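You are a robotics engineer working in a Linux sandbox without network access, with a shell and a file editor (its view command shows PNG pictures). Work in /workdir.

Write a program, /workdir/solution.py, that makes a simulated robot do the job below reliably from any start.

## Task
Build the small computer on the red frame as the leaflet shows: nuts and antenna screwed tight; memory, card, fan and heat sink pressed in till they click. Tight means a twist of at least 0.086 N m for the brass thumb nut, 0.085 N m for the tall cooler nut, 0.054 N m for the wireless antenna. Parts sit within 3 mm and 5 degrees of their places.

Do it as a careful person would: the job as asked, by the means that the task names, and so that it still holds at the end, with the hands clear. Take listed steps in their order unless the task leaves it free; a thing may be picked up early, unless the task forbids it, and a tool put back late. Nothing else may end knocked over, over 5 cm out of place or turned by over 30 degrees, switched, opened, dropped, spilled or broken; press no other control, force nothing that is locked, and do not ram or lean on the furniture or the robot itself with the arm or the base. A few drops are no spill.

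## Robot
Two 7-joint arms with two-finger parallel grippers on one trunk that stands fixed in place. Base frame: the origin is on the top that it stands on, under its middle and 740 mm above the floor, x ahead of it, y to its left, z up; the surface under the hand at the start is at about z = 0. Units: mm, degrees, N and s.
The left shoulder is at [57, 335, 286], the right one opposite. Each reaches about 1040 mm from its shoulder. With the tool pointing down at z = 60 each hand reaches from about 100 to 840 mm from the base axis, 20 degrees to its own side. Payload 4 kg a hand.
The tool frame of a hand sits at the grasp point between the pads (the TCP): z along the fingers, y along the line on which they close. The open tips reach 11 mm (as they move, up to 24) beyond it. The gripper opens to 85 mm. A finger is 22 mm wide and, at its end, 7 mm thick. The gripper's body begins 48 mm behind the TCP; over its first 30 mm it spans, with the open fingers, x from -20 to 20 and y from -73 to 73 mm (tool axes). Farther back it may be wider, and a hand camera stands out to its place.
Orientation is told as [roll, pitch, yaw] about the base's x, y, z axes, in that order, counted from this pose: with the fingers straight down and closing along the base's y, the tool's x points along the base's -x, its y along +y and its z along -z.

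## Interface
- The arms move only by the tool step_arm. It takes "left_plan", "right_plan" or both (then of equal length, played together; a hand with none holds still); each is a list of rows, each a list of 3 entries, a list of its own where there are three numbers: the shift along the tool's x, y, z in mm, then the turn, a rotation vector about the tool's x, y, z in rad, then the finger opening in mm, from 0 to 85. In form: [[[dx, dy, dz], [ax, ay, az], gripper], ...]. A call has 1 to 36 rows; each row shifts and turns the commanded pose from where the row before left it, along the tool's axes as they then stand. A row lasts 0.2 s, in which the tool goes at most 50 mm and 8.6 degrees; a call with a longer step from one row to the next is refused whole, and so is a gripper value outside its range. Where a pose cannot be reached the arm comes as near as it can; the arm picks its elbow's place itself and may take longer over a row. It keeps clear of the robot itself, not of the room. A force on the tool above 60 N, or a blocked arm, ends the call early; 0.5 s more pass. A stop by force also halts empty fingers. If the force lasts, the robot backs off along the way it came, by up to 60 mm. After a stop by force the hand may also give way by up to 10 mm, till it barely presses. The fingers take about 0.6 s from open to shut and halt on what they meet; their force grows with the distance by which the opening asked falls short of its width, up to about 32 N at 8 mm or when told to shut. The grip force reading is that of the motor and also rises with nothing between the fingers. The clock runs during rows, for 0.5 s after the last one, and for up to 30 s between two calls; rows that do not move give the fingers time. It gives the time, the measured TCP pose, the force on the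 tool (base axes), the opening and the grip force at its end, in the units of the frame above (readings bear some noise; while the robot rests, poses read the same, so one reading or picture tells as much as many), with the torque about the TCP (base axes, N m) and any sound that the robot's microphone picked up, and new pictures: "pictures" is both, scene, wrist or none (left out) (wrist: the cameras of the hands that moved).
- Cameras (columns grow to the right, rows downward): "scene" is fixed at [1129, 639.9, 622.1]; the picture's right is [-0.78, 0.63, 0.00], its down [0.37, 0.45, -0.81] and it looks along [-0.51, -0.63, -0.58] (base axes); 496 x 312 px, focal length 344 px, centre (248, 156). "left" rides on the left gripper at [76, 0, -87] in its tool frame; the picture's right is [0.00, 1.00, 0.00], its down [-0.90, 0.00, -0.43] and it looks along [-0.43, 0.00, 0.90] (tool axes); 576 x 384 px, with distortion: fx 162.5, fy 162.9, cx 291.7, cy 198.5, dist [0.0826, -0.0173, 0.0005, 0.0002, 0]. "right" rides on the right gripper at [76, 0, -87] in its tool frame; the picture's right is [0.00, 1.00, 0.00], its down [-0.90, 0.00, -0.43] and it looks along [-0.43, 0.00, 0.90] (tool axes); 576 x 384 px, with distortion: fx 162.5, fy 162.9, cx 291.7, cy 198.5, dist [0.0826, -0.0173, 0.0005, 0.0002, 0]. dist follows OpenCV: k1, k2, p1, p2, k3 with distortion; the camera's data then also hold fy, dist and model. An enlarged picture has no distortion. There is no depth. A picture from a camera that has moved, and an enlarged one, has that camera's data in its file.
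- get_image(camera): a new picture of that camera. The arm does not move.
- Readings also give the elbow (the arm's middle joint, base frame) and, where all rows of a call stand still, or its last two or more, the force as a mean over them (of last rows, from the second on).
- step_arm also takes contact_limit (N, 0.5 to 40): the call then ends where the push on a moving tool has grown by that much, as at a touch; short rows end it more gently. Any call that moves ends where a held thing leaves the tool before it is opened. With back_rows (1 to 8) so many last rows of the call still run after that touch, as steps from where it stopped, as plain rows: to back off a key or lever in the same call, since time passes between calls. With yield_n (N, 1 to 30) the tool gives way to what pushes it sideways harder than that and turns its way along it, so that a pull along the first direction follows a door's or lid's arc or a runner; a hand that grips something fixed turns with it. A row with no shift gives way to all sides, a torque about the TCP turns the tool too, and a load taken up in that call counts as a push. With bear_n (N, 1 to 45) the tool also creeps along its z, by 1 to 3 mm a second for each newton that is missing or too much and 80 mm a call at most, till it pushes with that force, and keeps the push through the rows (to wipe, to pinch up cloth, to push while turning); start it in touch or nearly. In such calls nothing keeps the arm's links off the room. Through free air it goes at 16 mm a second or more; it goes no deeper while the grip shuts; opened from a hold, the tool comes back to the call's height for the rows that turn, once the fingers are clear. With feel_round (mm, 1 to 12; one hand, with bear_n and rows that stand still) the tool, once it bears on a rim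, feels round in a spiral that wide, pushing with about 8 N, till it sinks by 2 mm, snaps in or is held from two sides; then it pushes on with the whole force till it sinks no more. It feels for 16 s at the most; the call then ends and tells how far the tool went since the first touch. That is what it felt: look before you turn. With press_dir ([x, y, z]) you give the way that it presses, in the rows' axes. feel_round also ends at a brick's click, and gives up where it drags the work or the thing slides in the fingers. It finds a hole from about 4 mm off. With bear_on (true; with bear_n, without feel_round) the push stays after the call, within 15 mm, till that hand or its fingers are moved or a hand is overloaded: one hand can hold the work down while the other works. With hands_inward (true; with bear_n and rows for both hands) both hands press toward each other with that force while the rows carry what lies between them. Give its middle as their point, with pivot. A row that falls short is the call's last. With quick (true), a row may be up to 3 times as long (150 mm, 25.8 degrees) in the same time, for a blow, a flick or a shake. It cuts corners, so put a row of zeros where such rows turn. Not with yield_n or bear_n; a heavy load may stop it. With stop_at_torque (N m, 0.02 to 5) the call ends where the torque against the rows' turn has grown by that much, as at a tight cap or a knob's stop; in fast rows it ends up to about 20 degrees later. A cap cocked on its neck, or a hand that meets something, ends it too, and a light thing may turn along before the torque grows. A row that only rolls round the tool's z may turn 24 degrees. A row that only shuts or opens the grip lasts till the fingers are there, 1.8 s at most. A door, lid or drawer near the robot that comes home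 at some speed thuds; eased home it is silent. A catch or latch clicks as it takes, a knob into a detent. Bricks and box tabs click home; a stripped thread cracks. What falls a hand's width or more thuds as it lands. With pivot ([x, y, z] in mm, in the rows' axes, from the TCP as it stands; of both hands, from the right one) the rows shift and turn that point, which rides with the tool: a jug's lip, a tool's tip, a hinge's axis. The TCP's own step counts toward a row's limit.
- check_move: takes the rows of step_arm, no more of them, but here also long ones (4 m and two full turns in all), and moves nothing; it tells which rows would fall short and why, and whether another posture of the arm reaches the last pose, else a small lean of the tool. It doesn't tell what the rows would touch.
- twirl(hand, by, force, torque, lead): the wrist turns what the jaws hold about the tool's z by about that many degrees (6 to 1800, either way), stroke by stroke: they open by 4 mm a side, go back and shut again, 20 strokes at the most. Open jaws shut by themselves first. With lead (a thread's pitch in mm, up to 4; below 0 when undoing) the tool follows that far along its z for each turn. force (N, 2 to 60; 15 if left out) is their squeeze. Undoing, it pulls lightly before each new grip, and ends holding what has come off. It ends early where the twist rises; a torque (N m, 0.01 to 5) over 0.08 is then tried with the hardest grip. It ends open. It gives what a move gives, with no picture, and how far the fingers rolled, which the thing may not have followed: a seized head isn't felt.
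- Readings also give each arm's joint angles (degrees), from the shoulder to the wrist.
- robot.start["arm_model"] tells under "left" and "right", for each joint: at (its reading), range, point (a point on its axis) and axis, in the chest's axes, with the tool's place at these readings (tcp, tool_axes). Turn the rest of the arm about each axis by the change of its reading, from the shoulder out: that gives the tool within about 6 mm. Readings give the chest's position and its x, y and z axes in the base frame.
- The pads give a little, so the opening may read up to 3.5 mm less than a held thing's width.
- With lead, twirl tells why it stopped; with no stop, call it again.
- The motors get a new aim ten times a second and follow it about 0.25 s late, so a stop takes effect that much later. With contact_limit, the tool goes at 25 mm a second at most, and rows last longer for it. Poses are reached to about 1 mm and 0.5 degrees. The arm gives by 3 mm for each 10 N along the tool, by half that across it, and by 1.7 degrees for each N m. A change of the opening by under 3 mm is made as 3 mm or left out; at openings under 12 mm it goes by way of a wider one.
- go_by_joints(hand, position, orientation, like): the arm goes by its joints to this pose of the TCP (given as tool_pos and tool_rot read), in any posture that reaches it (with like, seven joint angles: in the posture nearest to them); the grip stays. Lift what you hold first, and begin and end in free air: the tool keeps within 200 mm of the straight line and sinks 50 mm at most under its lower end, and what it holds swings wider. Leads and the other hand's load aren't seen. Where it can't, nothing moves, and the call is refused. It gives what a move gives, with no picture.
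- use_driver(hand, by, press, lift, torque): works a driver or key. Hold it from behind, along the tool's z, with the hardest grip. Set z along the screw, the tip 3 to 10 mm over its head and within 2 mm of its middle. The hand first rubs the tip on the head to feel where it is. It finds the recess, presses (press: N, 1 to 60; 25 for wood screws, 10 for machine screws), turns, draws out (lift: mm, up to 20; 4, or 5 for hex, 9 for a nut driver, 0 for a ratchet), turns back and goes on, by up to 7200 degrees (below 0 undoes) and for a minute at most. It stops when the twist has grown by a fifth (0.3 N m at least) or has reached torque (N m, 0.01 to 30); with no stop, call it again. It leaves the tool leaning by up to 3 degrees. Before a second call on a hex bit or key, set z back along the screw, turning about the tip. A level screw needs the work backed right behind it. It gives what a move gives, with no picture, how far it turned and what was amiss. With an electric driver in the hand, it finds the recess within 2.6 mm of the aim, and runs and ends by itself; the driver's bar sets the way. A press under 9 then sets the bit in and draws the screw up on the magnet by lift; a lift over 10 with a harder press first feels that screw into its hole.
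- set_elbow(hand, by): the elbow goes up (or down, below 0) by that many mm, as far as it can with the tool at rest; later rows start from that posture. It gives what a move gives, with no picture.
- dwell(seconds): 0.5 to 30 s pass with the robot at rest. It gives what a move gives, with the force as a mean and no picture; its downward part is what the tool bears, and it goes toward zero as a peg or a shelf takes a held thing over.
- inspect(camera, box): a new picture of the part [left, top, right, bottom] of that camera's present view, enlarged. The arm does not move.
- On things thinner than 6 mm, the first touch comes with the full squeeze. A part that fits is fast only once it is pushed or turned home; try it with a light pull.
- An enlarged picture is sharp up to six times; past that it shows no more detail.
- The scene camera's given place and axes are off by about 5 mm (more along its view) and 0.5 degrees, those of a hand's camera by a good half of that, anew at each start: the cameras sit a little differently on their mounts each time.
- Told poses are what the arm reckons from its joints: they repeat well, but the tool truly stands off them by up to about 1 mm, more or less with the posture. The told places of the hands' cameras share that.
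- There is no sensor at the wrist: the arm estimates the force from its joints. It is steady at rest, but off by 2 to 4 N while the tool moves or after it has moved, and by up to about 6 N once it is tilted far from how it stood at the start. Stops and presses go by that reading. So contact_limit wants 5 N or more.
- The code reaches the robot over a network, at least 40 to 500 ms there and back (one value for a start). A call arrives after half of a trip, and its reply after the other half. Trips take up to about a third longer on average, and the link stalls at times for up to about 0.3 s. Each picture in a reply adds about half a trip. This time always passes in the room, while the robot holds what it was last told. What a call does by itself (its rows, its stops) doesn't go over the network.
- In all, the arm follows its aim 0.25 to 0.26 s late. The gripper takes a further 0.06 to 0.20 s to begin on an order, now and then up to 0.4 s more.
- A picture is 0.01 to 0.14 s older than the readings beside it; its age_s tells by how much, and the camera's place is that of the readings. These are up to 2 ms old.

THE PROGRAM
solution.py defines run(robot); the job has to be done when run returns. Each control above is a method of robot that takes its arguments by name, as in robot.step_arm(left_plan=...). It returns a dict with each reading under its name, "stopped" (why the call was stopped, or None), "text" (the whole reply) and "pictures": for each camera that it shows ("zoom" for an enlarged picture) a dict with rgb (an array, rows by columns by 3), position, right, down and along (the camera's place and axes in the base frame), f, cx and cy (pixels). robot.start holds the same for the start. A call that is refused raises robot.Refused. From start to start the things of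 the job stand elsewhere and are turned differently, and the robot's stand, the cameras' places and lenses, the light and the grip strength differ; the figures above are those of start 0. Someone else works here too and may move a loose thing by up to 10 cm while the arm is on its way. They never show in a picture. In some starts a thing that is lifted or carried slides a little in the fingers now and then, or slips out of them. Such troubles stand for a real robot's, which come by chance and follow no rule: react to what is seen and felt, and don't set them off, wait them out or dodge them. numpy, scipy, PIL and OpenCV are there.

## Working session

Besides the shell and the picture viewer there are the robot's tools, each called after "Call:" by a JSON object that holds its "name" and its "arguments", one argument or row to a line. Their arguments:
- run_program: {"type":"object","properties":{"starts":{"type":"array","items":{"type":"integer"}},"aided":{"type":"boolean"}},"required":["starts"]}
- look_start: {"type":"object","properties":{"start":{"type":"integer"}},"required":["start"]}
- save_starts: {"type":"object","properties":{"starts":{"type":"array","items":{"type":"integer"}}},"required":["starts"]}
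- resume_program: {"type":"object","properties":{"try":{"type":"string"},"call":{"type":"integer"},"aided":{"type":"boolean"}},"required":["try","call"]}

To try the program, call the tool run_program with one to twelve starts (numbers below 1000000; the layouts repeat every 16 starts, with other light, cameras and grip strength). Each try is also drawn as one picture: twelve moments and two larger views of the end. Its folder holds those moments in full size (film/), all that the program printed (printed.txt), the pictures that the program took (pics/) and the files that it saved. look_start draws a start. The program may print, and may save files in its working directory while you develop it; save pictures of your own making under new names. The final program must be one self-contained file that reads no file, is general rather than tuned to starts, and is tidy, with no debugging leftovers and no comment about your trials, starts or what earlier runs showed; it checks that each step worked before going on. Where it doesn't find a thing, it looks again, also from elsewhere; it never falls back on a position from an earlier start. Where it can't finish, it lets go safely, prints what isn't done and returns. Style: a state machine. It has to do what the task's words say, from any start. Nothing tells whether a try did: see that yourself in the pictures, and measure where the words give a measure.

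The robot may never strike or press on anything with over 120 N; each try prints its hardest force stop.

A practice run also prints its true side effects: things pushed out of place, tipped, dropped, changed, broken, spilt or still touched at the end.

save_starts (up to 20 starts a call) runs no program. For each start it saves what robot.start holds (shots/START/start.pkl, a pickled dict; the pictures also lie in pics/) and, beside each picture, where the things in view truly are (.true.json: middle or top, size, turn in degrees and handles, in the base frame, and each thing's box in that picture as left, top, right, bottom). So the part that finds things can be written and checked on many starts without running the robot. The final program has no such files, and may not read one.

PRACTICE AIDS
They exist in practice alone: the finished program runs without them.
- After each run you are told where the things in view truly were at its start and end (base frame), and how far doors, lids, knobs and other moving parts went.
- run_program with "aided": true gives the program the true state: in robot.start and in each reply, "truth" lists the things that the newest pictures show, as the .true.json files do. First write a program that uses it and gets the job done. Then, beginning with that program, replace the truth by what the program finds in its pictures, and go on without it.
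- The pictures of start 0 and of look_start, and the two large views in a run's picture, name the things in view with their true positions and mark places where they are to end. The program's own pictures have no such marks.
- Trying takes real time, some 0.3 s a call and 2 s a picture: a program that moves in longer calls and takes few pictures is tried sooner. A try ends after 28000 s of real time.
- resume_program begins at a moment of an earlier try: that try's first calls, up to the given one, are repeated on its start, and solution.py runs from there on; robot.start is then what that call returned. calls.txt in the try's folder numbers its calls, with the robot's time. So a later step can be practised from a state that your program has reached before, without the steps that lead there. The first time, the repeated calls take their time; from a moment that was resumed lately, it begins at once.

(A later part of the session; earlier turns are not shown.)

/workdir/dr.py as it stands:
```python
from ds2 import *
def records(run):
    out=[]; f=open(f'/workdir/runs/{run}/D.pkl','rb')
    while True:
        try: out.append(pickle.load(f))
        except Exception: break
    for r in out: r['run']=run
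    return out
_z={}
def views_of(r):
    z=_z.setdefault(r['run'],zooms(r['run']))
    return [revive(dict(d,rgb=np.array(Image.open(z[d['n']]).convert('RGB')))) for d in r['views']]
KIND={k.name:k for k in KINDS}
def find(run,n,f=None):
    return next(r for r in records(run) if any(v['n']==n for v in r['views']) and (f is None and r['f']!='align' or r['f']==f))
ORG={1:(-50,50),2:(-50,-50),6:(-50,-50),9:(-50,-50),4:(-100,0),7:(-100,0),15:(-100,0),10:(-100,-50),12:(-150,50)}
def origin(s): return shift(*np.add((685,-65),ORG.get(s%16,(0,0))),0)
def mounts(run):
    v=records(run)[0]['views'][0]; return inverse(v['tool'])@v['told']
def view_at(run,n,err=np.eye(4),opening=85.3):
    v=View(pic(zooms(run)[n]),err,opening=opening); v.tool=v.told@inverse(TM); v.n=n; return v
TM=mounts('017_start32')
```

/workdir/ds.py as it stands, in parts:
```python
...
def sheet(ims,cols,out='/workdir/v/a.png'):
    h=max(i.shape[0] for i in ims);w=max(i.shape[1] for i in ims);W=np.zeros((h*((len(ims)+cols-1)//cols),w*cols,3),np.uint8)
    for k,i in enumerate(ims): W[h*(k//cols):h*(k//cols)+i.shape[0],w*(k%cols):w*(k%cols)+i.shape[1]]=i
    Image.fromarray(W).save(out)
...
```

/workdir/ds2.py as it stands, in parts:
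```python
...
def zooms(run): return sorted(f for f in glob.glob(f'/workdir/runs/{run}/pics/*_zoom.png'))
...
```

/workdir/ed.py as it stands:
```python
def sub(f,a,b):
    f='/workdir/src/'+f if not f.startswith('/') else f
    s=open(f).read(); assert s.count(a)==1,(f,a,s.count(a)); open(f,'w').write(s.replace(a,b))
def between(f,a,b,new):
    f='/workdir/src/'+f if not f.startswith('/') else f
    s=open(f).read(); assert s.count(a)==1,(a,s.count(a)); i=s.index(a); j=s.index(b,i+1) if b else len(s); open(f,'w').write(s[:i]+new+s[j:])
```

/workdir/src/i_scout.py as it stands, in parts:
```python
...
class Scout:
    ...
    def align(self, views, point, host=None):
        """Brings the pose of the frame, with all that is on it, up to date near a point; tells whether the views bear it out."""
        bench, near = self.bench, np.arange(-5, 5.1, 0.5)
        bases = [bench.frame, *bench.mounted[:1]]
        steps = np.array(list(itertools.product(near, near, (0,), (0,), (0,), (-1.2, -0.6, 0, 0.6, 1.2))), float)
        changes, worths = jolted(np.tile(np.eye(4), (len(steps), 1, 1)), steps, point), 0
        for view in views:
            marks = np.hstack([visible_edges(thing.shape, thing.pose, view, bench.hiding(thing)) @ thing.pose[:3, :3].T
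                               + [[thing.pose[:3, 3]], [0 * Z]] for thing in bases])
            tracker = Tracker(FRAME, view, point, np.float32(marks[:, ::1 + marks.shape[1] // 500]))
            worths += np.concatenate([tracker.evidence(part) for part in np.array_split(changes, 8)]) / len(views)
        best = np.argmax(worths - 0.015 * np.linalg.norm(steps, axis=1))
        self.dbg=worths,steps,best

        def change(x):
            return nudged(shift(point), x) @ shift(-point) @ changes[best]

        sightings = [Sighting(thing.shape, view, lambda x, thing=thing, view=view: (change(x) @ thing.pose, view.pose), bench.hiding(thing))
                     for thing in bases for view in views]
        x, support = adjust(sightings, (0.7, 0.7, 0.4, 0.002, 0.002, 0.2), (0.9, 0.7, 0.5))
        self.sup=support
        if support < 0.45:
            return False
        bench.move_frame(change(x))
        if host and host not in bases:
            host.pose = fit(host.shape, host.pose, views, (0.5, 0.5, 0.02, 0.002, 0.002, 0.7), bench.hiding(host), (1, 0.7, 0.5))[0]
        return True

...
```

View /workdir/v/a.png

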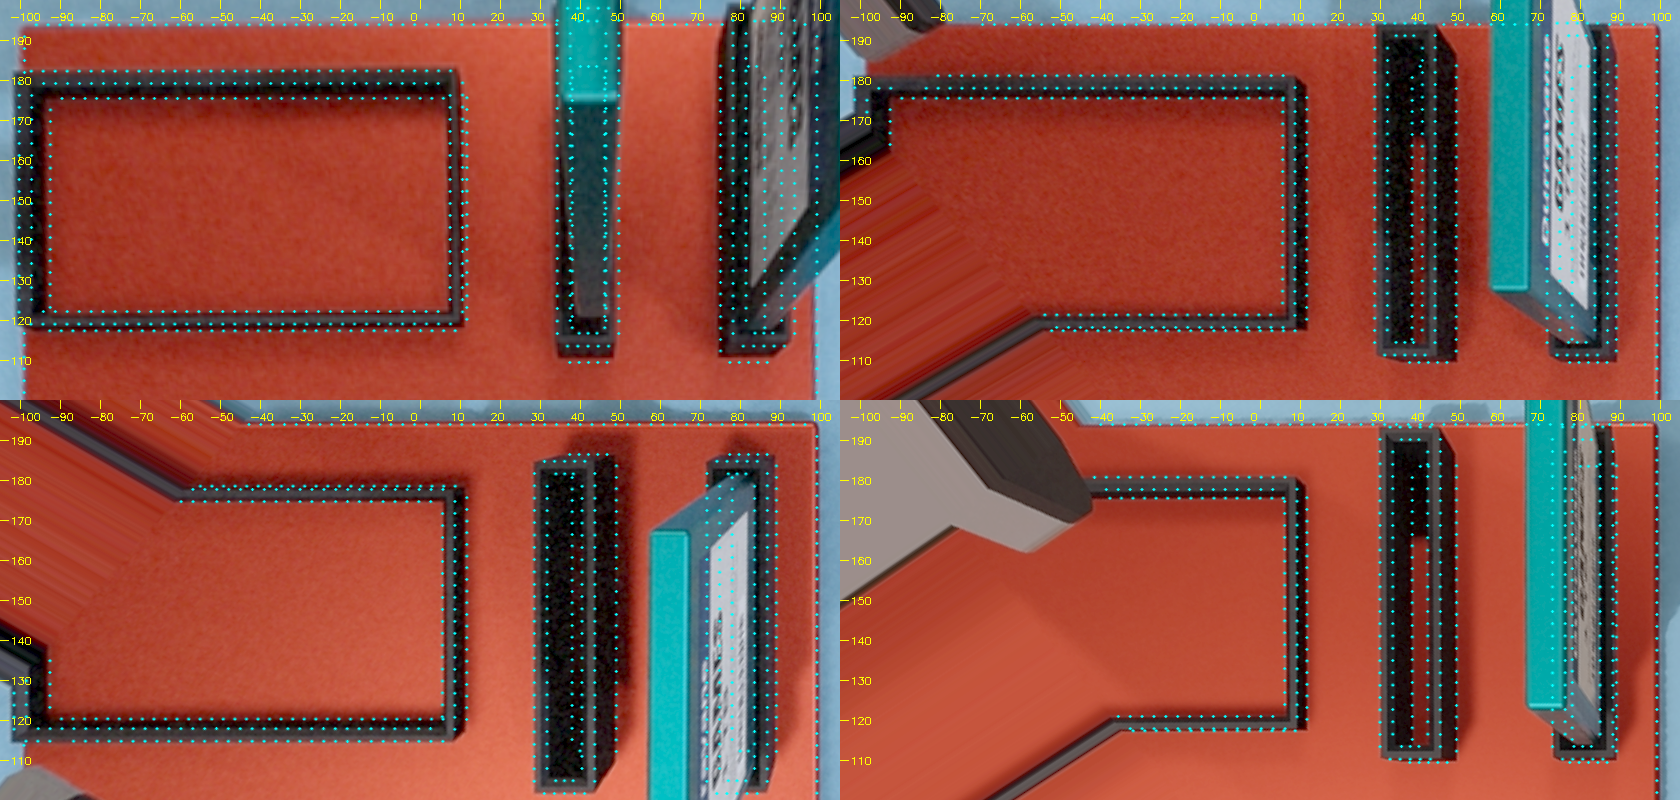

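```bash
cd /workdir && python3 - <<'EOF'
from ed import *
sub('i_scout.py','''        self.dbg=worths,steps,best
''','')
sub('i_scout.py','''        self.sup=support
''','')
EOF
grep -n "==\|feel\|HEIGHT" runs/017_start44/log.txt | awk '/== seat/{p=1} p{print} /== (verify|set_back|mount)/{p=0}' | cut -c1-330 | sed 's/  */ /g' | head -48
```

```text
104:== seat drive t164 real 287
114:== let_go drive t173 real 313
115: HEIGHT -0.8 rest 0.0 []
119:== verify drive t178 real 321
144:== seat drive t204 real 368
155:#109 t231 step_ l 10 {'bear_n': 8, 'feel_round': 3} [579.2, 133.3, 133.6] [0.3, 0.3, 91.0] F [-3.0, -0.8, 7.0] w 7.3 J7 61.0 the left tool went since the first touch: [-1.0, 0.5, -4.8]
157:== let_go drive t232 real 457
158: HEIGHT 14.2 rest 0.0 []
161:== verify drive t236 real 463
190:== seat drive t267 real 514
202:#137 t286 step_ l 10 {'bear_n': 8, 'feel_round': 3} [575.9, 134.3, 124.6] [-0.7, 1.1, 89.7] F [0.2, -1.6, -0.8] w 6.8 J7 61.4 the left tool went since the first touch: [-4.5, 1.9, -14.7] | stopped in row 10 (left hand): it sank and bears again, or is held from two sides
203:== let_go drive t286 real 584
204: HEIGHT 11.6 rest 0.0 []
207:== verify drive t289 real 588
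236:== seat drive t325 real 650
247:#163 t352 step_ l 10 {'bear_n': 8, 'feel_round': 3} [578.5, 130.7, 129.6] [0.3, -4.2, 90.8] F [-2.1, -1.3, 5.2] w 6.8 J7 56.6 the left tool went since the first touch: [-1.4, 0.2, -4.9]
249:== set_back drive t353 real 735 it does not go in
275:== seat power supply t381 real 796
286:== let_go power supply t391 real 818
287: HEIGHT 3.4 rest 0.0 []
290:== verify power supply t394 real 822
319:== seat power supply t422 real 870
330:== let_go power supply t430 real 890
331: HEIGHT 3.4 rest 0.0 []
334:== verify power supply t434 real 895
363:== seat power supply t461 real 945
374:#237 t483 step_ l 10 {'bear_n': 8, 'feel_round': 3} [496.0, 133.5, 52.3] [0.2, -8.2, 179.8] F [-1.0, -1.0, -1.1] w 53.9 J7 -15.5 the left tool went since the first touch: [-0.5, 0.1, -5.1] | stopped in row 10 (left hand): it sank and bears again, or is held from two sides
375:== let_go power supply t483 real 1009
376: HEIGHT -0.6 rest 0.0 []
379:== verify power supply t486 real 1014
405:== seat motherboard t518 real 1071
416:== let_go motherboard t530 real 1095
417: HEIGHT -0.4 rest 0.0 []
420:== verify motherboard t532 real 1098
464:== seat graphics card t589 real 1201
477:== let_go graphics card t606 real 1246
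478: HEIGHT 3.7 rest 1.2 []
481:== verify graphics card t609 real 1254
```

```bash
cd /workdir && sed -n '144,160p;275,289p;464,484p' runs/017_start44/log.txt | grep -v inspect | cut -c1-260 | sed 's/  */ /g'
```

```text
== seat drive t204 real 368
#103 t207 step_ l 9 [577.1, 132.2, 171.1] [0.0, -0.2, 89.7] F [-1.7, -0.9, -2.2] w 6.8 J7 62.3 
 FOLLOW pic 56 slid 0.0 0.0 shown-pose [ 0.1 -0.1 -0.2 0.1 -0. -0. ] err [ 0.2 -0.2] foot -0.7 yaw -0.4 tilt 0/0
 ALIGN True pic 56 sup 0.61 by [ 1.1 -0.1 -0.1] frame [536.2 -14.5 0.6 -0.1] err [0.1 0.6] foot +0.4 yaw -0.4 tilt 0/0
#105 t210 step_ l 5 [578.4, 132.8, 147.0] [0.0, -0.2, 89.7] F [-1.1, -1.0, -1.2] w 6.8 J7 62.0 
 FOLLOW pic 57 slid 0.0 0.0 shown-pose [ 0.1 -0.1 -0.2 0.1 -0. -0. ] err [-0.3 0.2] foot -0.2 yaw -0.4 tilt 0/0
 ALIGN True pic 57 sup 0.63 by [ 1.1 -0.1 -0.1] frame [537.4 -14.6 0.5 -0.1] err [1.3 0.6] foot +0.3 yaw -0.3 tilt 0/0
#107 t212 step_ l 8 {'contact_limit': 7} [579.9, 133.0, 138.4] [0.0, -0.3, 89.7] F [0.2, -0.6, 0.4] w 6.8 J7 62.0 stopped in row 5 (left hand): the force on the tool changed by as much as was asked
#108 t214 step_ l 8 {'contact_limit': 9} [580.0, 133.0, 138.4] [0.0, -0.3, 89.7] F [0.1, -0.2, -0.6] w 6.8 J7 61.9 stopped in row 4 (left hand): the force on the tool changed by as much as was asked
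#109 t231 step_ l 10 {'bear_n': 8, 'feel_round': 3} [579.2, 133.3, 133.6] [0.3, 0.3, 91.0] F [-3.0, -0.8, 7.0] w 7.3 J7 61.0 the left tool went since the first touch: [-1.0, 0.5, -4.8]
#110 t232 step_ l 1 [579.2, 133.6, 133.6] [0.4, 0.3, 89.9] F [-2.3, -2.5, 2.5] w 6.8 J7 62.0 
== let_go drive t232 real 457
 HEIGHT 14.2 rest 0.0 []
#111 t234 step_ l 3 [579.6, 134.1, 132.3] [0.0, 0.0, 89.9] F [0.4, -2.2, 1.6] w 14.7 J7 61.7 
#112 t236 step_ l 3 [580.2, 133.8, 161.0] [0.0, 0.0, 89.9] F [0.3, -0.2, -0.6] w 14.7 J7 62.1 
== seat power supply t381 real 796
#181 t384 step_ l 10 [497.5, 133.0, 91.3] [0.1, -0.1, 180.0] F [-0.4, -2.3, -4.8] w 53.9 J7 -17.0 
 FOLLOW pic 80 slid 0.0 0.0 shown-pose [ 0.7 -0. 0.1 -0. -0.5 -0. ] err [-0.2 0.4] foot -0.2 yaw -0.1 tilt 0/0
 ALIGN True pic 80 sup 0.68 by [-1.9 0.3 -0. ] frame [535.2 -14.6 0.4 -0.2] err [-0.7 1.5] foot +0.2 yaw -0.5 tilt 0/0
#183 t387 step_ l 5 [496.1, 133.2, 65.8] [0.1, -0.1, 180.0] F [-0.2, -0.6, -5.9] w 53.9 J7 -16.7 
 FOLLOW pic 81 slid 0.0 0.0 shown-pose [ 0.7 -0. 0.1 -0. -0.5 -0. ] err [-0.8 0.2] foot -0.6 yaw -0.1 tilt 0/0
 ALIGN True pic 81 sup 0.75 by [-0.2 -0.1 -0.1] frame [535.1 -14.6 0.3 -0.2] err [-0.8 1.5] foot +0.1 yaw -0.4 tilt 0/0
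#185 t389 step_ l 5 {'contact_limit': 7} [496.2, 133.1, 59.1] [0.1, 0.5, -180.0] F [-2.0, 1.2, -6.2] w 53.9 J7 -16.8 stopped in row 5 (left hand): the force on the tool changed by as much as was asked
#186 t391 step_ l 4 {'contact_limit': 9} [495.5, 132.8, 56.6] [0.1, 0.0, 179.6] F [1.2, -0.2, -3.8] w 53.9 J7 -16.5 stopped in row 4 (left hand): the force on the tool changed by as much as was asked
== let_go power supply t391 real 818
 HEIGHT 3.4 rest 0.0 []
#187 t393 step_ l 3 [495.6, 132.8, 56.5] [-0.3, -0.4, 179.6] F [0.8, -0.1, 0.1] w 62.5 J7 -16.7 
#188 t394 step_ l 3 [495.5, 133.3, 90.9] [-0.3, -0.3, 179.6] F [0.3, -3.8, -0.9] w 62.5 J7 -17.3 
== seat graphics card t589 real 1201
#290 t593 step_ r 14 [601.3, -47.9, 125.7] [0.2, 25.3, -90.0] F [-1.2, -0.9, -3.0] w 16.5 J7 82.0 
 FOLLOW pic 118 slid 0.0 0.0 shown-pose [ 0. -0. -0. -0. -0. 0.] err [1.1 5.8] foot +8.9 yaw -0.2 tilt 0/10
 ALIGN True pic 118 sup 0.93 by [-0.1 0.2 0.2] frame [535.2 -16.8 0.8 -0.3] err [-0.5 -0.8] foot +0.5 yaw -0.5 tilt 0/0
#292 t596 step_ r 5 [602.0, -47.2, 101.1] [0.2, 25.3, -90.0] F [-0.3, 0.8, 0.3] w 16.5 J7 83.0 
 FOLLOW pic 119 slid 0.0 0.0 shown-pose [ 0. -0. -0. -0. -0. 0.] err [0.5 5.5] foot +8.9 yaw -0.2 tilt 0/10
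 ALIGN True pic 119 sup 0.91 by [0.2 0.1 0.3] frame [535.4 -16.7 1.1 -0.2] err [-0.4 -0.7] foot +0.9 yaw -0.5 tilt 0/0
#294 t599 step_ r 5 {'contact_limit': 7} [601.6, -44.3, 92.9] [0.3, 25.5, -90.0] F [-0.6, 2.8, -2.1] w 16.5 J7 83.2 stopped in row 5 (right hand): the force on the tool changed by as much as was asked
#295 t601 step_ r 3 {'contact_limit': 9} [601.8, -44.5, 93.0] [0.2, 25.6, -90.3] F [-0.1, 2.2, -1.5] w 16.5 J7 83.1 stopped in row 3 (right hand): the force on the tool changed by as much as was asked
#296 t603 step_ r 8 [601.9, -44.6, 93.2] [0.0, 25.7, -90.3] F [1.4, 4.1, -0.7] w 16.5 J7 83.1 
#297 t606 step_ r 8 [601.9, -44.5, 93.0] [0.0, 25.7, -90.3] F [1.4, 3.5, -1.0] w 16.5 J7 83.1 
== let_go graphics card t606 real 1246
 HEIGHT 3.7 rest 1.2 []
#298 t608 step_ r 3 [601.9, -44.5, 92.8] [-0.1, 25.7, -90.4] F [0.5, -0.5, 0.6] w 24.0 J7 83.0 
#299 t609 step_ r 4 [601.7, -46.7, 132.4] [-0.2, 25.3, -90.5] F [0.4, 1.7, -4.5] w 24.0 J7 80.7 
== verify graphics card t609 real 1254
#300 t612 step_ r 8 [606.3, -35.4, 190.9] [-0.2, 0.0, -70.4] F [3.2, 2.7, -1.4] w 85.1 J7 77.8 
#302 t616 step_ r 13 [594.0, -30.7, 190.1] [0.4, -0.1, -150.1] F [3.2, 0.0, -2.5] w 85.1 J7 3.9 
```

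```bash
cd /workdir && for r in 35 41; do awk '/== pick processor/{p=1} /== choose cooler/{p=0} p' runs/017_start$r/log.txt | grep -v "inspect\|ALIGN\|CAND" | cut -c1-215 | sed 's/  */ /g; s/step_ //; s/shown-pose \[[^]]*\]//' | head -$((r==35?46:22)); echo; done
```

```text
== pick processor t267 real 509
#157 t274 l 27 [778.7, 371.5, 54.1] [0.0, 4.9, 90.1] F [0.0, -0.9, -0.3] w 43.7 J7 93.1 
 CONFIRM True pic 71 0.74 moved [ 0.5 -0.1 0. 0. 0. -0. ] err [ 0.4 -0.7] foot -0.6 yaw +0.1 tilt 0/0
#159 t276 l 5 {'contact_limit': 7} [780.4, 372.2, 41.6] [-0.1, 4.9, 90.1] F [-0.5, -0.9, 1.6] w 43.7 J7 93.2 
#160 t278 l 3 [780.4, 372.1, 42.8] [-0.1, 4.9, 90.1] F [-0.6, -1.1, 3.4] w 34.7 J7 93.1 
 FOLLOW pic 72 slid 0.2 3.1  err [-0. -1.1] foot -1.9 yaw +0.4 tilt 3/2
#162 t280 l 4 {'contact_limit': 22} [780.4, 371.4, 60.5] [-0.1, 4.9, 90.1] F [0.0, -0.2, -0.4] w 34.7 J7 93.2 
== carry processor t280 real 534
== seat processor t280 real 534
#163 t281 l 15 [778.2, 363.0, 109.8] [-1.4, 4.9, 90.0] F [1.0, 0.0, -0.1] w 0.0 J7 92.1 stopped in row 3 (left hand): the held thing left the tool
== set_back processor t281 real 538 it slipped out of the fingers
== recover processor t281 real 538
#164 t284 l 11 [655.4, -16.3, 231.2] [-4.0, -0.1, 59.2] F [-0.3, -1.7, -0.8] w 0.0 J7 86.3 
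== locate processor t284 real 548
#166 t288 l 11 [776.3, 370.2, 91.2] [-0.1, -0.2, 102.3] F [1.1, -1.1, -1.0] w 84.9 J7 79.2 
#168 t292 l 13 [768.1, 359.7, 91.5] [0.3, -0.2, -178.0] F [0.5, -0.6, -2.7] w 84.9 J7 0.1 
 MATCH processor True pic 74 0.68 [766. 361.9 17.5] err [-1. -0.1] foot +4.1 yaw +0.3 tilt 13/29
== pick processor t292 real 560
#170 t294 l 4 [761.8, 361.9, 58.3] [0.0, 7.6, 177.2] F [0.0, 0.0, -2.1] w 42.8 J7 4.2 
 CONFIRM True pic 76 0.61 moved [ 0. -0. -0. -0. -0. 0.3] err [-0.9 -0.1] foot +4.1 yaw +0.6 tilt 13/29
#172 t296 l 6 {'contact_limit': 7} [762.9, 362.3, 40.8] [0.0, 7.7, 177.8] F [-1.7, -0.6, 0.3] w 42.8 J7 3.7 
#173 t297 l 3 [763.0, 362.3, 41.4] [0.0, 7.7, 177.8] F [-1.9, -0.8, 0.8] w 39.6 J7 3.7 
#174 t299 l 3 [763.0, 362.3, 41.4] [0.0, 7.7, 177.8] F [-1.7, -0.7, 0.2] w 48.1 J7 3.7 
== set_back processor t299 real 577 the fingers did not shut on it
== recover processor t299 real 577
#175 t300 l 3 [763.0, 362.3, 41.4] [0.0, 7.7, 177.8] F [-1.6, -0.6, 0.4] w 55.9 J7 3.7 
== locate processor t300 real 580
#176 t302 l 5 [756.7, 361.0, 91.9] [0.0, 0.0, -178.1] F [0.1, -0.3, 0.8] w 85.1 J7 0.0 
#178 t306 l 13 [764.8, 351.9, 92.8] [0.2, -0.1, -97.6] F [0.6, -1.0, 0.0] w 85.1 J7 -78.0 
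 MATCH processor True pic 77 0.86 [766.7 362.2 17.9] err [-0.3 -0.8] foot -0.7 yaw -0.2 tilt 29/29
== pick processor t306 real 589
#180 t310 l 15 [756.8, 361.9, 66.0] [-0.9, 24.2, 177.9] F [-0.1, 1.1, -1.4] w 43.2 J7 -2.1 
 CONFIRM True pic 79 0.79 moved [ 0.2 -0.1 0. 0. -0. -0. ] err [-0.1 -0.9] foot -0.7 yaw -0.2 tilt 29/29
#182 t312 l 8 {'contact_limit': 7} [757.1, 361.8, 39.8] [-0.9, 24.2, 178.0] F [-0.6, -0.3, 0.2] w 43.2 J7 -2.4 
#183 t314 l 3 [757.1, 361.8, 40.1] [-0.9, 24.2, 178.0] F [-0.6, -0.3, 0.2] w 35.2 J7 -2.4 
 FOLLOW pic 80 slid 0.0 0.0  err [ 0.4 -1.1] foot -0.8 yaw -0.2 tilt 29/29
#185 t316 l 4 {'contact_limit': 22} [756.6, 362.0, 57.4] [-0.9, 24.2, 178.0] F [0.5, -1.2, -0.9] w 35.2 J7 -2.1 
== carry processor t316 real 608
== put_down processor t316 real 608
#186 t320 l 19 [549.2, -185.5, 46.6] [-0.2, -5.0, -120.2] F [0.9, -1.4, -0.7] w 35.2 J7 -100.6 
 FOLLOW pic 81 slid 0.0 0.0  err [-0.9 -0. ] foot -1.5 yaw +0.7 tilt 0/0
#188 t322 l 4 {'contact_limit': 7} [550.1, -185.9, 32.2] [0.0, -4.9, -119.8] F [-1.3, -0.6, 2.4] w 34.7 J7 -100.9 
== let_go processor t322 real 624
 HEIGHT -23.6 rest 0.0 []
#189 t324 l 3 [550.2, -185.6, 29.5] [0.0, -4.9, -120.0] F [-0.9, -0.3, -1.6] w 43.7 J7 -100.6 
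#190 t325 l 2 [550.0, -185.3, 42.8] [0.0, -4.9, -120.0] F [-0.5, -0.7, -1.8] w 43.7 J7 -100.8 

== pick processor t157 real 299
#90 t164 l 25 [729.8, 321.5, 55.3] [0.1, 5.0, 90.3] F [0.3, -2.9, -1.5] w 43.3 J7 80.2 
 CONFIRM True pic 50 0.75 moved [ 0.4 -0. -0. -0. 0. -0.1] err [ 0.1 -0. ] foot -0.2 yaw +0.2 tilt 0/0
#92 t166 l 5 {'contact_limit': 7} [730.8, 322.1, 42.5] [0.0, 5.0, 90.4] F [0.7, -1.2, 1.2] w 43.3 J7 80.2 
#93 t167 l 3 [730.5, 322.1, 42.9] [0.1, 5.0, 90.4] F [1.4, -1.7, 0.8] w 35.1 J7 80.2 
 FOLLOW pic 51 slid 0.3 2.7  err [ 0.5 -0.1] foot -1.2 yaw +0.6 tilt 3/2
#95 t169 l 4 {'contact_limit': 22} [730.5, 322.1, 60.6] [0.1, 5.0, 90.4] F [2.2, -2.0, -1.7] w 35.1 J7 80.3 
== carry processor t169 real 319
== seat processor t169 real 319
#96 t172 l 15 [609.6, -118.3, 89.4] [0.0, 2.2, 89.7] F [-0.2, -1.1, -1.7] w 35.1 J7 45.1 
 FOLLOW pic 52 slid 0.0 0.0  err [ 0.7 -0.5] foot +1.2 yaw +0.9 tilt 0/4
#98 t174 l 5 [610.1, -118.9, 63.2] [0.0, 2.2, 89.7] F [1.4, -0.9, -1.2] w 35.1 J7 44.7 
 FOLLOW pic 53 slid 0.0 0.0  err [-0.1 -0.6] foot +0.9 yaw +0.9 tilt 0/4
#100 t176 l 4 {'contact_limit': 7} [611.3, -118.0, 58.5] [0.0, 1.9, 89.8] F [0.4, -0.6, 2.9] w 0.0 J7 44.8 stops so far: 1, the hardest at 60 N | stopped in row 4 (left hand): the force on the tool passed its 
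== set_back processor t176 real 337 it slipped out of the fingers
== recover processor t176 real 337
#101 t178 l 10 [609.8, -110.9, 107.9] [-0.5, 2.2, 85.3] F [-1.1, -0.2, -1.0] w 0.0 J7 49.5 stops so far: 1, the hardest at 60 N | stopped in row 3 (left hand): the held thing left the tool
== set_back processor t178 real 341 the left arm did not arrive (stopped in row 3 (left hand): the held thing left the tool; the commanded pose is now the measured one)
== recover processor t178 real 341
#102 t180 l 7 [604.7, -64.7, 230.7] [-1.6, 0.1, 53.8] F [1.5, -0.6, -0.9] w 0.0 J7 82.8 stops so far: 1, the hardest at 60 N
== locate processor t180 real 348
#104 t187 l 29 [400.4, 500.5, 329.8] [0.2, 0.0, -154.2] F [1.2, -1.1, -0.7] w 0.0 J7 1.9 stops so far: 1, the hardest at 60 N
```

```bash
cd /workdir && cat > t52.py <<'EOF'
from dq import *
ims=[]
for a in sys.argv[2:]:
    s,n,*box=a.split(':'); run=f'{sys.argv[1]}_start{s}'; im=np.array(Image.open(zooms(run)[int(n)]).convert('RGB'))
    x0,y0,w=map(int,box) if box else (0,0,im.shape[1]); im=im[y0:y0+w*2//3,x0:x0+w]
    ims.append(np.uint8(255*(cv2.resize(im,(780,520),interpolation=cv2.INTER_CUBIC)/255)**.7))
sheet(ims,2)
EOF
python3 t52.py 017 41:51 41:53:140:60:300 35:72 35:80
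```

```text
(no output)
```

View /workdir/v/a.png

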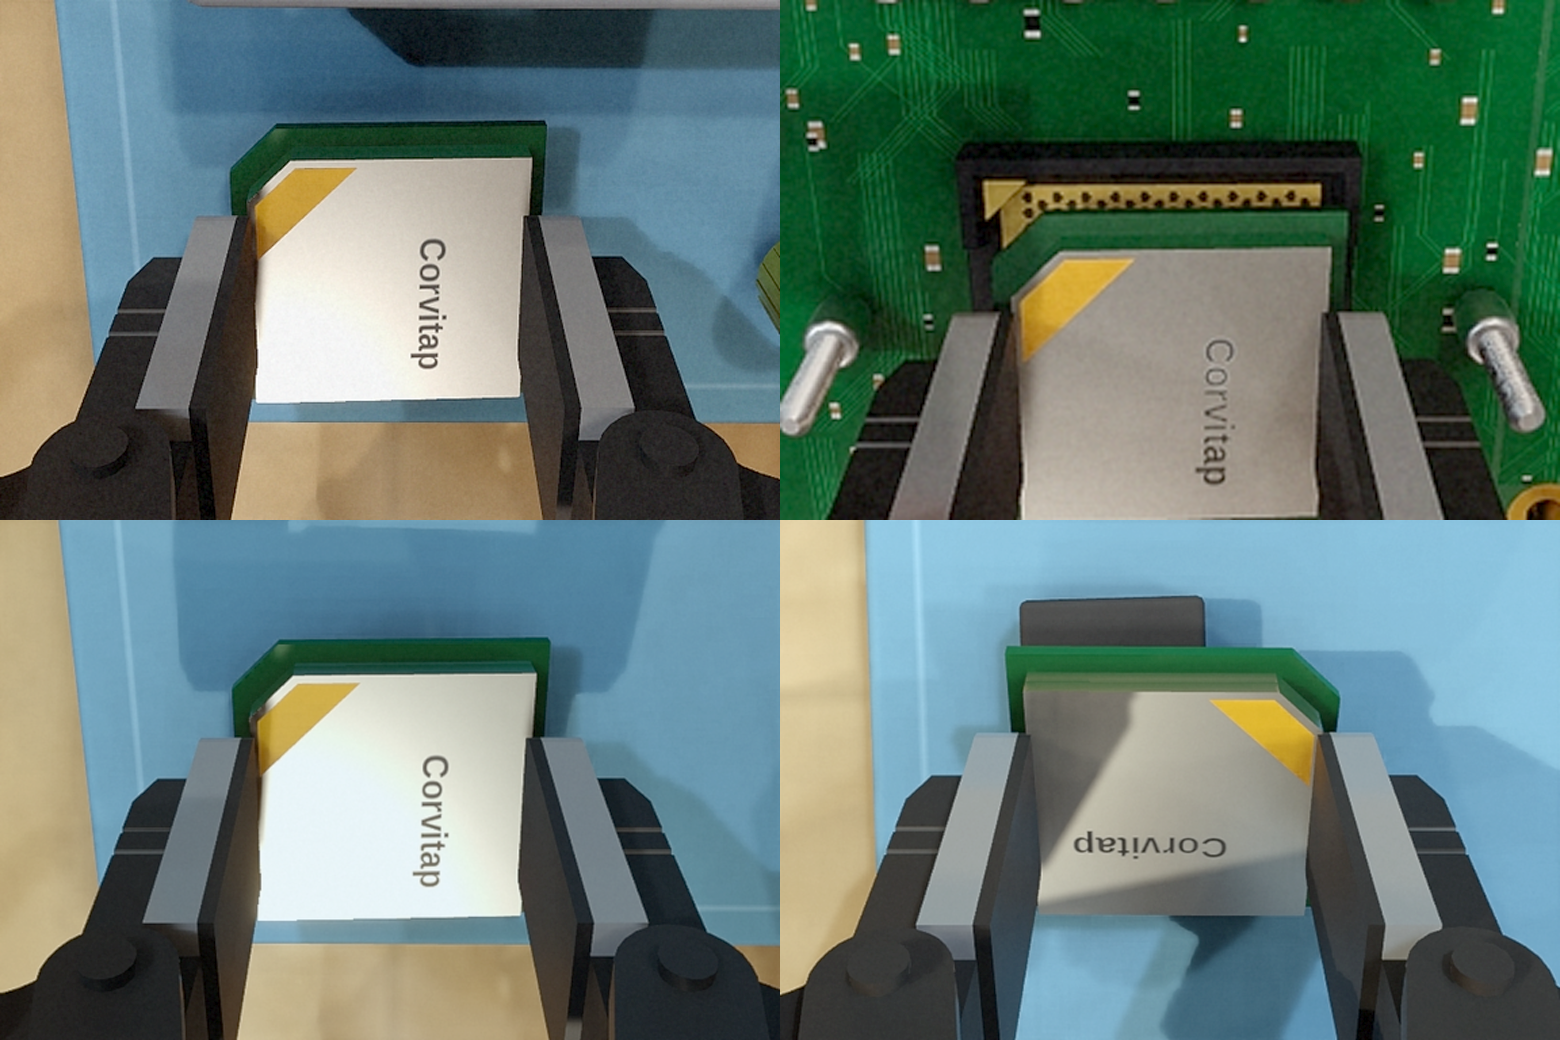

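```bash
cd /workdir && awk '/== pick processor/{p=1} /== choose cooler/{p=0} p' runs/017_start35/log.txt | grep -v "inspect\|ALIGN\|CAND" | cut -c1-215 | sed 's/  */ /g; s/step_ //; s/shown-pose \[[^]]*\]//' | sed -n '47,80p'; echo;  awk '/== pick processor/{p=1} /== choose cooler/{p=0} p' runs/017_start41/log.txt | grep -v "inspect\|ALIGN\|CAND" | cut -c1-215 | sed 's/  */ /g; s/step_ //; s/shown-pose \[[^]]*\]//' | sed -n '23,40p'; grep -n "processor" runs/014_*/printed.txt | head -5
```

```text
== locate processor t325 real 626
#191 t330 l 19 [399.7, 500.8, 329.0] [-0.1, -0.1, -153.9] F [-0.2, -1.9, 0.7] w 43.7 J7 3.5 
#192 t333 r 12 [539.6, -189.9, 78.4] [-0.1, 0.1, -163.1] F [-1.9, -0.5, -0.6] w 85.1 J7 -12.1 
#194 t336 r 15 [544.7, -178.8, 78.0] [-0.3, -0.1, 116.9] F [0.2, 1.0, 0.3] w 85.1 J7 -77.1 
 MATCH processor True pic 82 0.84 [ 549.5 -188.5 8.9] err [-0.5 -0.5] foot -0.1 yaw -0.5 tilt 0/0
== pick processor t336 real 645
#196 t340 r 9 [549.0, -188.5, 45.1] [0.0, 0.1, 149.3] F [-0.3, -1.2, 0.8] w 43.7 J7 -51.0 
 CONFIRM True pic 84 0.78 moved [-0.1 -0. 0. 0. 0. 0. ] err [-0.6 -0.5] foot -0.1 yaw -0.5 tilt 0/0
#198 t341 r 4 {'contact_limit': 7} [549.7, -188.7, 32.3] [-0.1, 0.1, 149.3] F [0.6, 0.4, 0.4] w 43.7 J7 -51.0 
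#199 t343 r 3 [549.4, -188.8, 32.6] [-0.1, 0.1, 149.9] F [-1.1, -0.9, 0.5] w 34.7 J7 -50.6 
 FOLLOW pic 85 slid 0.0 0.0  err [0. 0.] foot +0.0 yaw -0.2 tilt 0/0
#201 t345 r 4 {'contact_limit': 22} [549.6, -188.9, 51.1] [-0.1, 0.1, 149.9] F [-1.5, -0.2, -2.6] w 34.7 J7 -50.3 
== carry processor t345 real 663
== seat processor t345 real 663
#202 t348 r 14 [660.4, -70.8, 88.0] [0.2, 0.2, 90.5] F [1.0, 0.3, -1.2] w 34.7 J7 -107.9 
 FOLLOW pic 86 slid 0.0 0.0  err [-0.3 -0.3] foot -0.2 yaw +0.5 tilt 0/0
#204 t350 r 5 [660.5, -71.3, 63.4] [0.1, 0.2, 90.0] F [-0.6, -0.7, 0.1] w 34.7 J7 -108.1 
 FOLLOW pic 87 slid 0.0 0.0  err [-0.4 -0.3] foot +0.5 yaw +0.0 tilt 0/0
#206 t352 r 4 {'contact_limit': 7} [661.3, -70.8, 55.9] [-0.1, 0.1, 90.0] F [-3.2, 0.0, 4.0] w 34.7 J7 -108.1 
== let_go processor t352 real 680
 HEIGHT 0.3 rest 0.0 []
#207 t354 r 3 [661.2, -70.9, 55.9] [-0.1, 0.1, 90.1] F [-1.1, 0.7, -1.3] w 43.2 J7 -108.1 
#208 t355 r 2 [660.2, -71.0, 64.6] [-0.1, 0.1, 90.1] F [-0.8, 0.3, -0.7] w 43.2 J7 -108.1 
#209 t356 r 3 [661.7, -70.7, 68.5] [-0.1, 0.1, 89.5] F [-1.9, 0.8, -1.5] w 43.2 J7 -108.6 
== verify processor t356 real 689
#210 t358 r 4 [662.3, -60.4, 102.2] [0.3, 0.1, 83.7] F [-0.5, -1.4, 1.1] w 85.1 J7 -115.1 
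#212 t362 r 13 [651.6, -67.7, 102.3] [0.1, 0.0, 163.6] F [-1.4, -0.1, -0.7] w 85.1 J7 -41.9 
 MATCH processor True pic 88 0.82 [660.8 -70.9 32.7] err [-0.2 0.1] foot +0.7 yaw -0.2 tilt 0/0
== mount processor t362 real 699

#105 t190 r 12 [601.9, -122.5, 101.5] [-0.1, 0.1, -158.7] F [1.4, 1.3, 1.3] w 85.3 J7 -2.6 stops so far: 1, the hardest at 60 N
#107 t193 r 13 [606.5, -109.9, 101.7] [0.1, -0.2, 121.3] F [2.8, 0.8, 3.6] w 85.3 J7 -71.8 stops so far: 1, the hardest at 60 N
 MATCH processor True pic 55 0.77 [ 609.6 -117.9 34. ] err [0.6 1.1] foot +2.0 yaw +0.0 tilt 0/0
== pick processor t193 real 384
#109 t199 r 23 [609.8, -118.2, 70.4] [0.0, -0.1, -90.0] F [0.2, 1.8, 3.0] w 43.3 J7 56.2 stops so far: 1, the hardest at 60 N
 CONFIRM True pic 57 0.70 moved [-0.5 0.1 -0. 0. 0. -0.1] err [0.1 1.1] foot +1.9 yaw -0.0 tilt 0/0
#111 t201 r 5 {'contact_limit': 7} [608.9, -118.4, 55.7] [0.0, -0.1, -90.0] F [1.9, 2.4, 3.8] w 43.3 J7 55.8 stops so far: 1, the hardest at 60 N
#112 t203 r 3 [609.2, -117.8, 56.2] [0.0, -0.1, -90.0] F [1.8, 1.6, 3.8] w 34.9 J7 55.8 stops so far: 1, the hardest at 60 N
 FOLLOW pic 58 slid 0.0 0.0  err [-0.4 1.1] foot +2.2 yaw +0.1 tilt 0/0
#114 t204 r 4 {'contact_limit': 22} [608.9, -117.9, 74.4] [0.0, -0.1, -90.0] F [0.1, 1.0, 2.4] w 34.9 J7 56.1 stops so far: 1, the hardest at 60 N
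== carry processor t204 real 408
== seat processor t204 real 408
#115 t206 r 4 [609.7, -119.1, 86.3] [-0.1, 0.0, -89.5] F [1.6, -0.1, 2.2] w 34.9 J7 57.0 stops so far: 1, the hardest at 60 N
 FOLLOW pic 59 slid 0.0 0.0  err [-0.2 0.9] foot +1.9 yaw -0.5 tilt 0/0
#117 t208 r 4 [609.3, -118.4, 62.7] [-0.1, 0.0, -90.0] F [1.5, -0.2, 3.3] w 34.9 J7 56.1 stops so far: 1, the hardest at 60 N
 FOLLOW pic 60 slid 0.0 0.0  err [-0.7 0.6] foot +2.7 yaw +0.0 tilt 0/0
#119 t210 r 4 {'contact_limit': 7} [609.3, -117.8, 56.3] [-0.1, 0.0, -90.0] F [0.9, -0.5, 5.2] w 34.9 J7 55.9 stops so far: 1, the hardest at 60 N | stopped in row 4 (right hand): the force on the tool changed
#120 t211 r 2 {'contact_limit': 9} [609.2, -117.8, 56.1] [0.2, 0.0, -90.0] F [-0.4, -0.5, 11.8] w 34.9 J7 55.7 stops so far: 1, the hardest at 60 N
runs/014_start7/printed.txt:12:  T processor chip [([680.0, 370.0, 19.0], 90.0, 0)]
runs/014_start7/printed.txt:16:  T processor chip [([680.0, 370.0, 40.0], 90.0, 0)]
```

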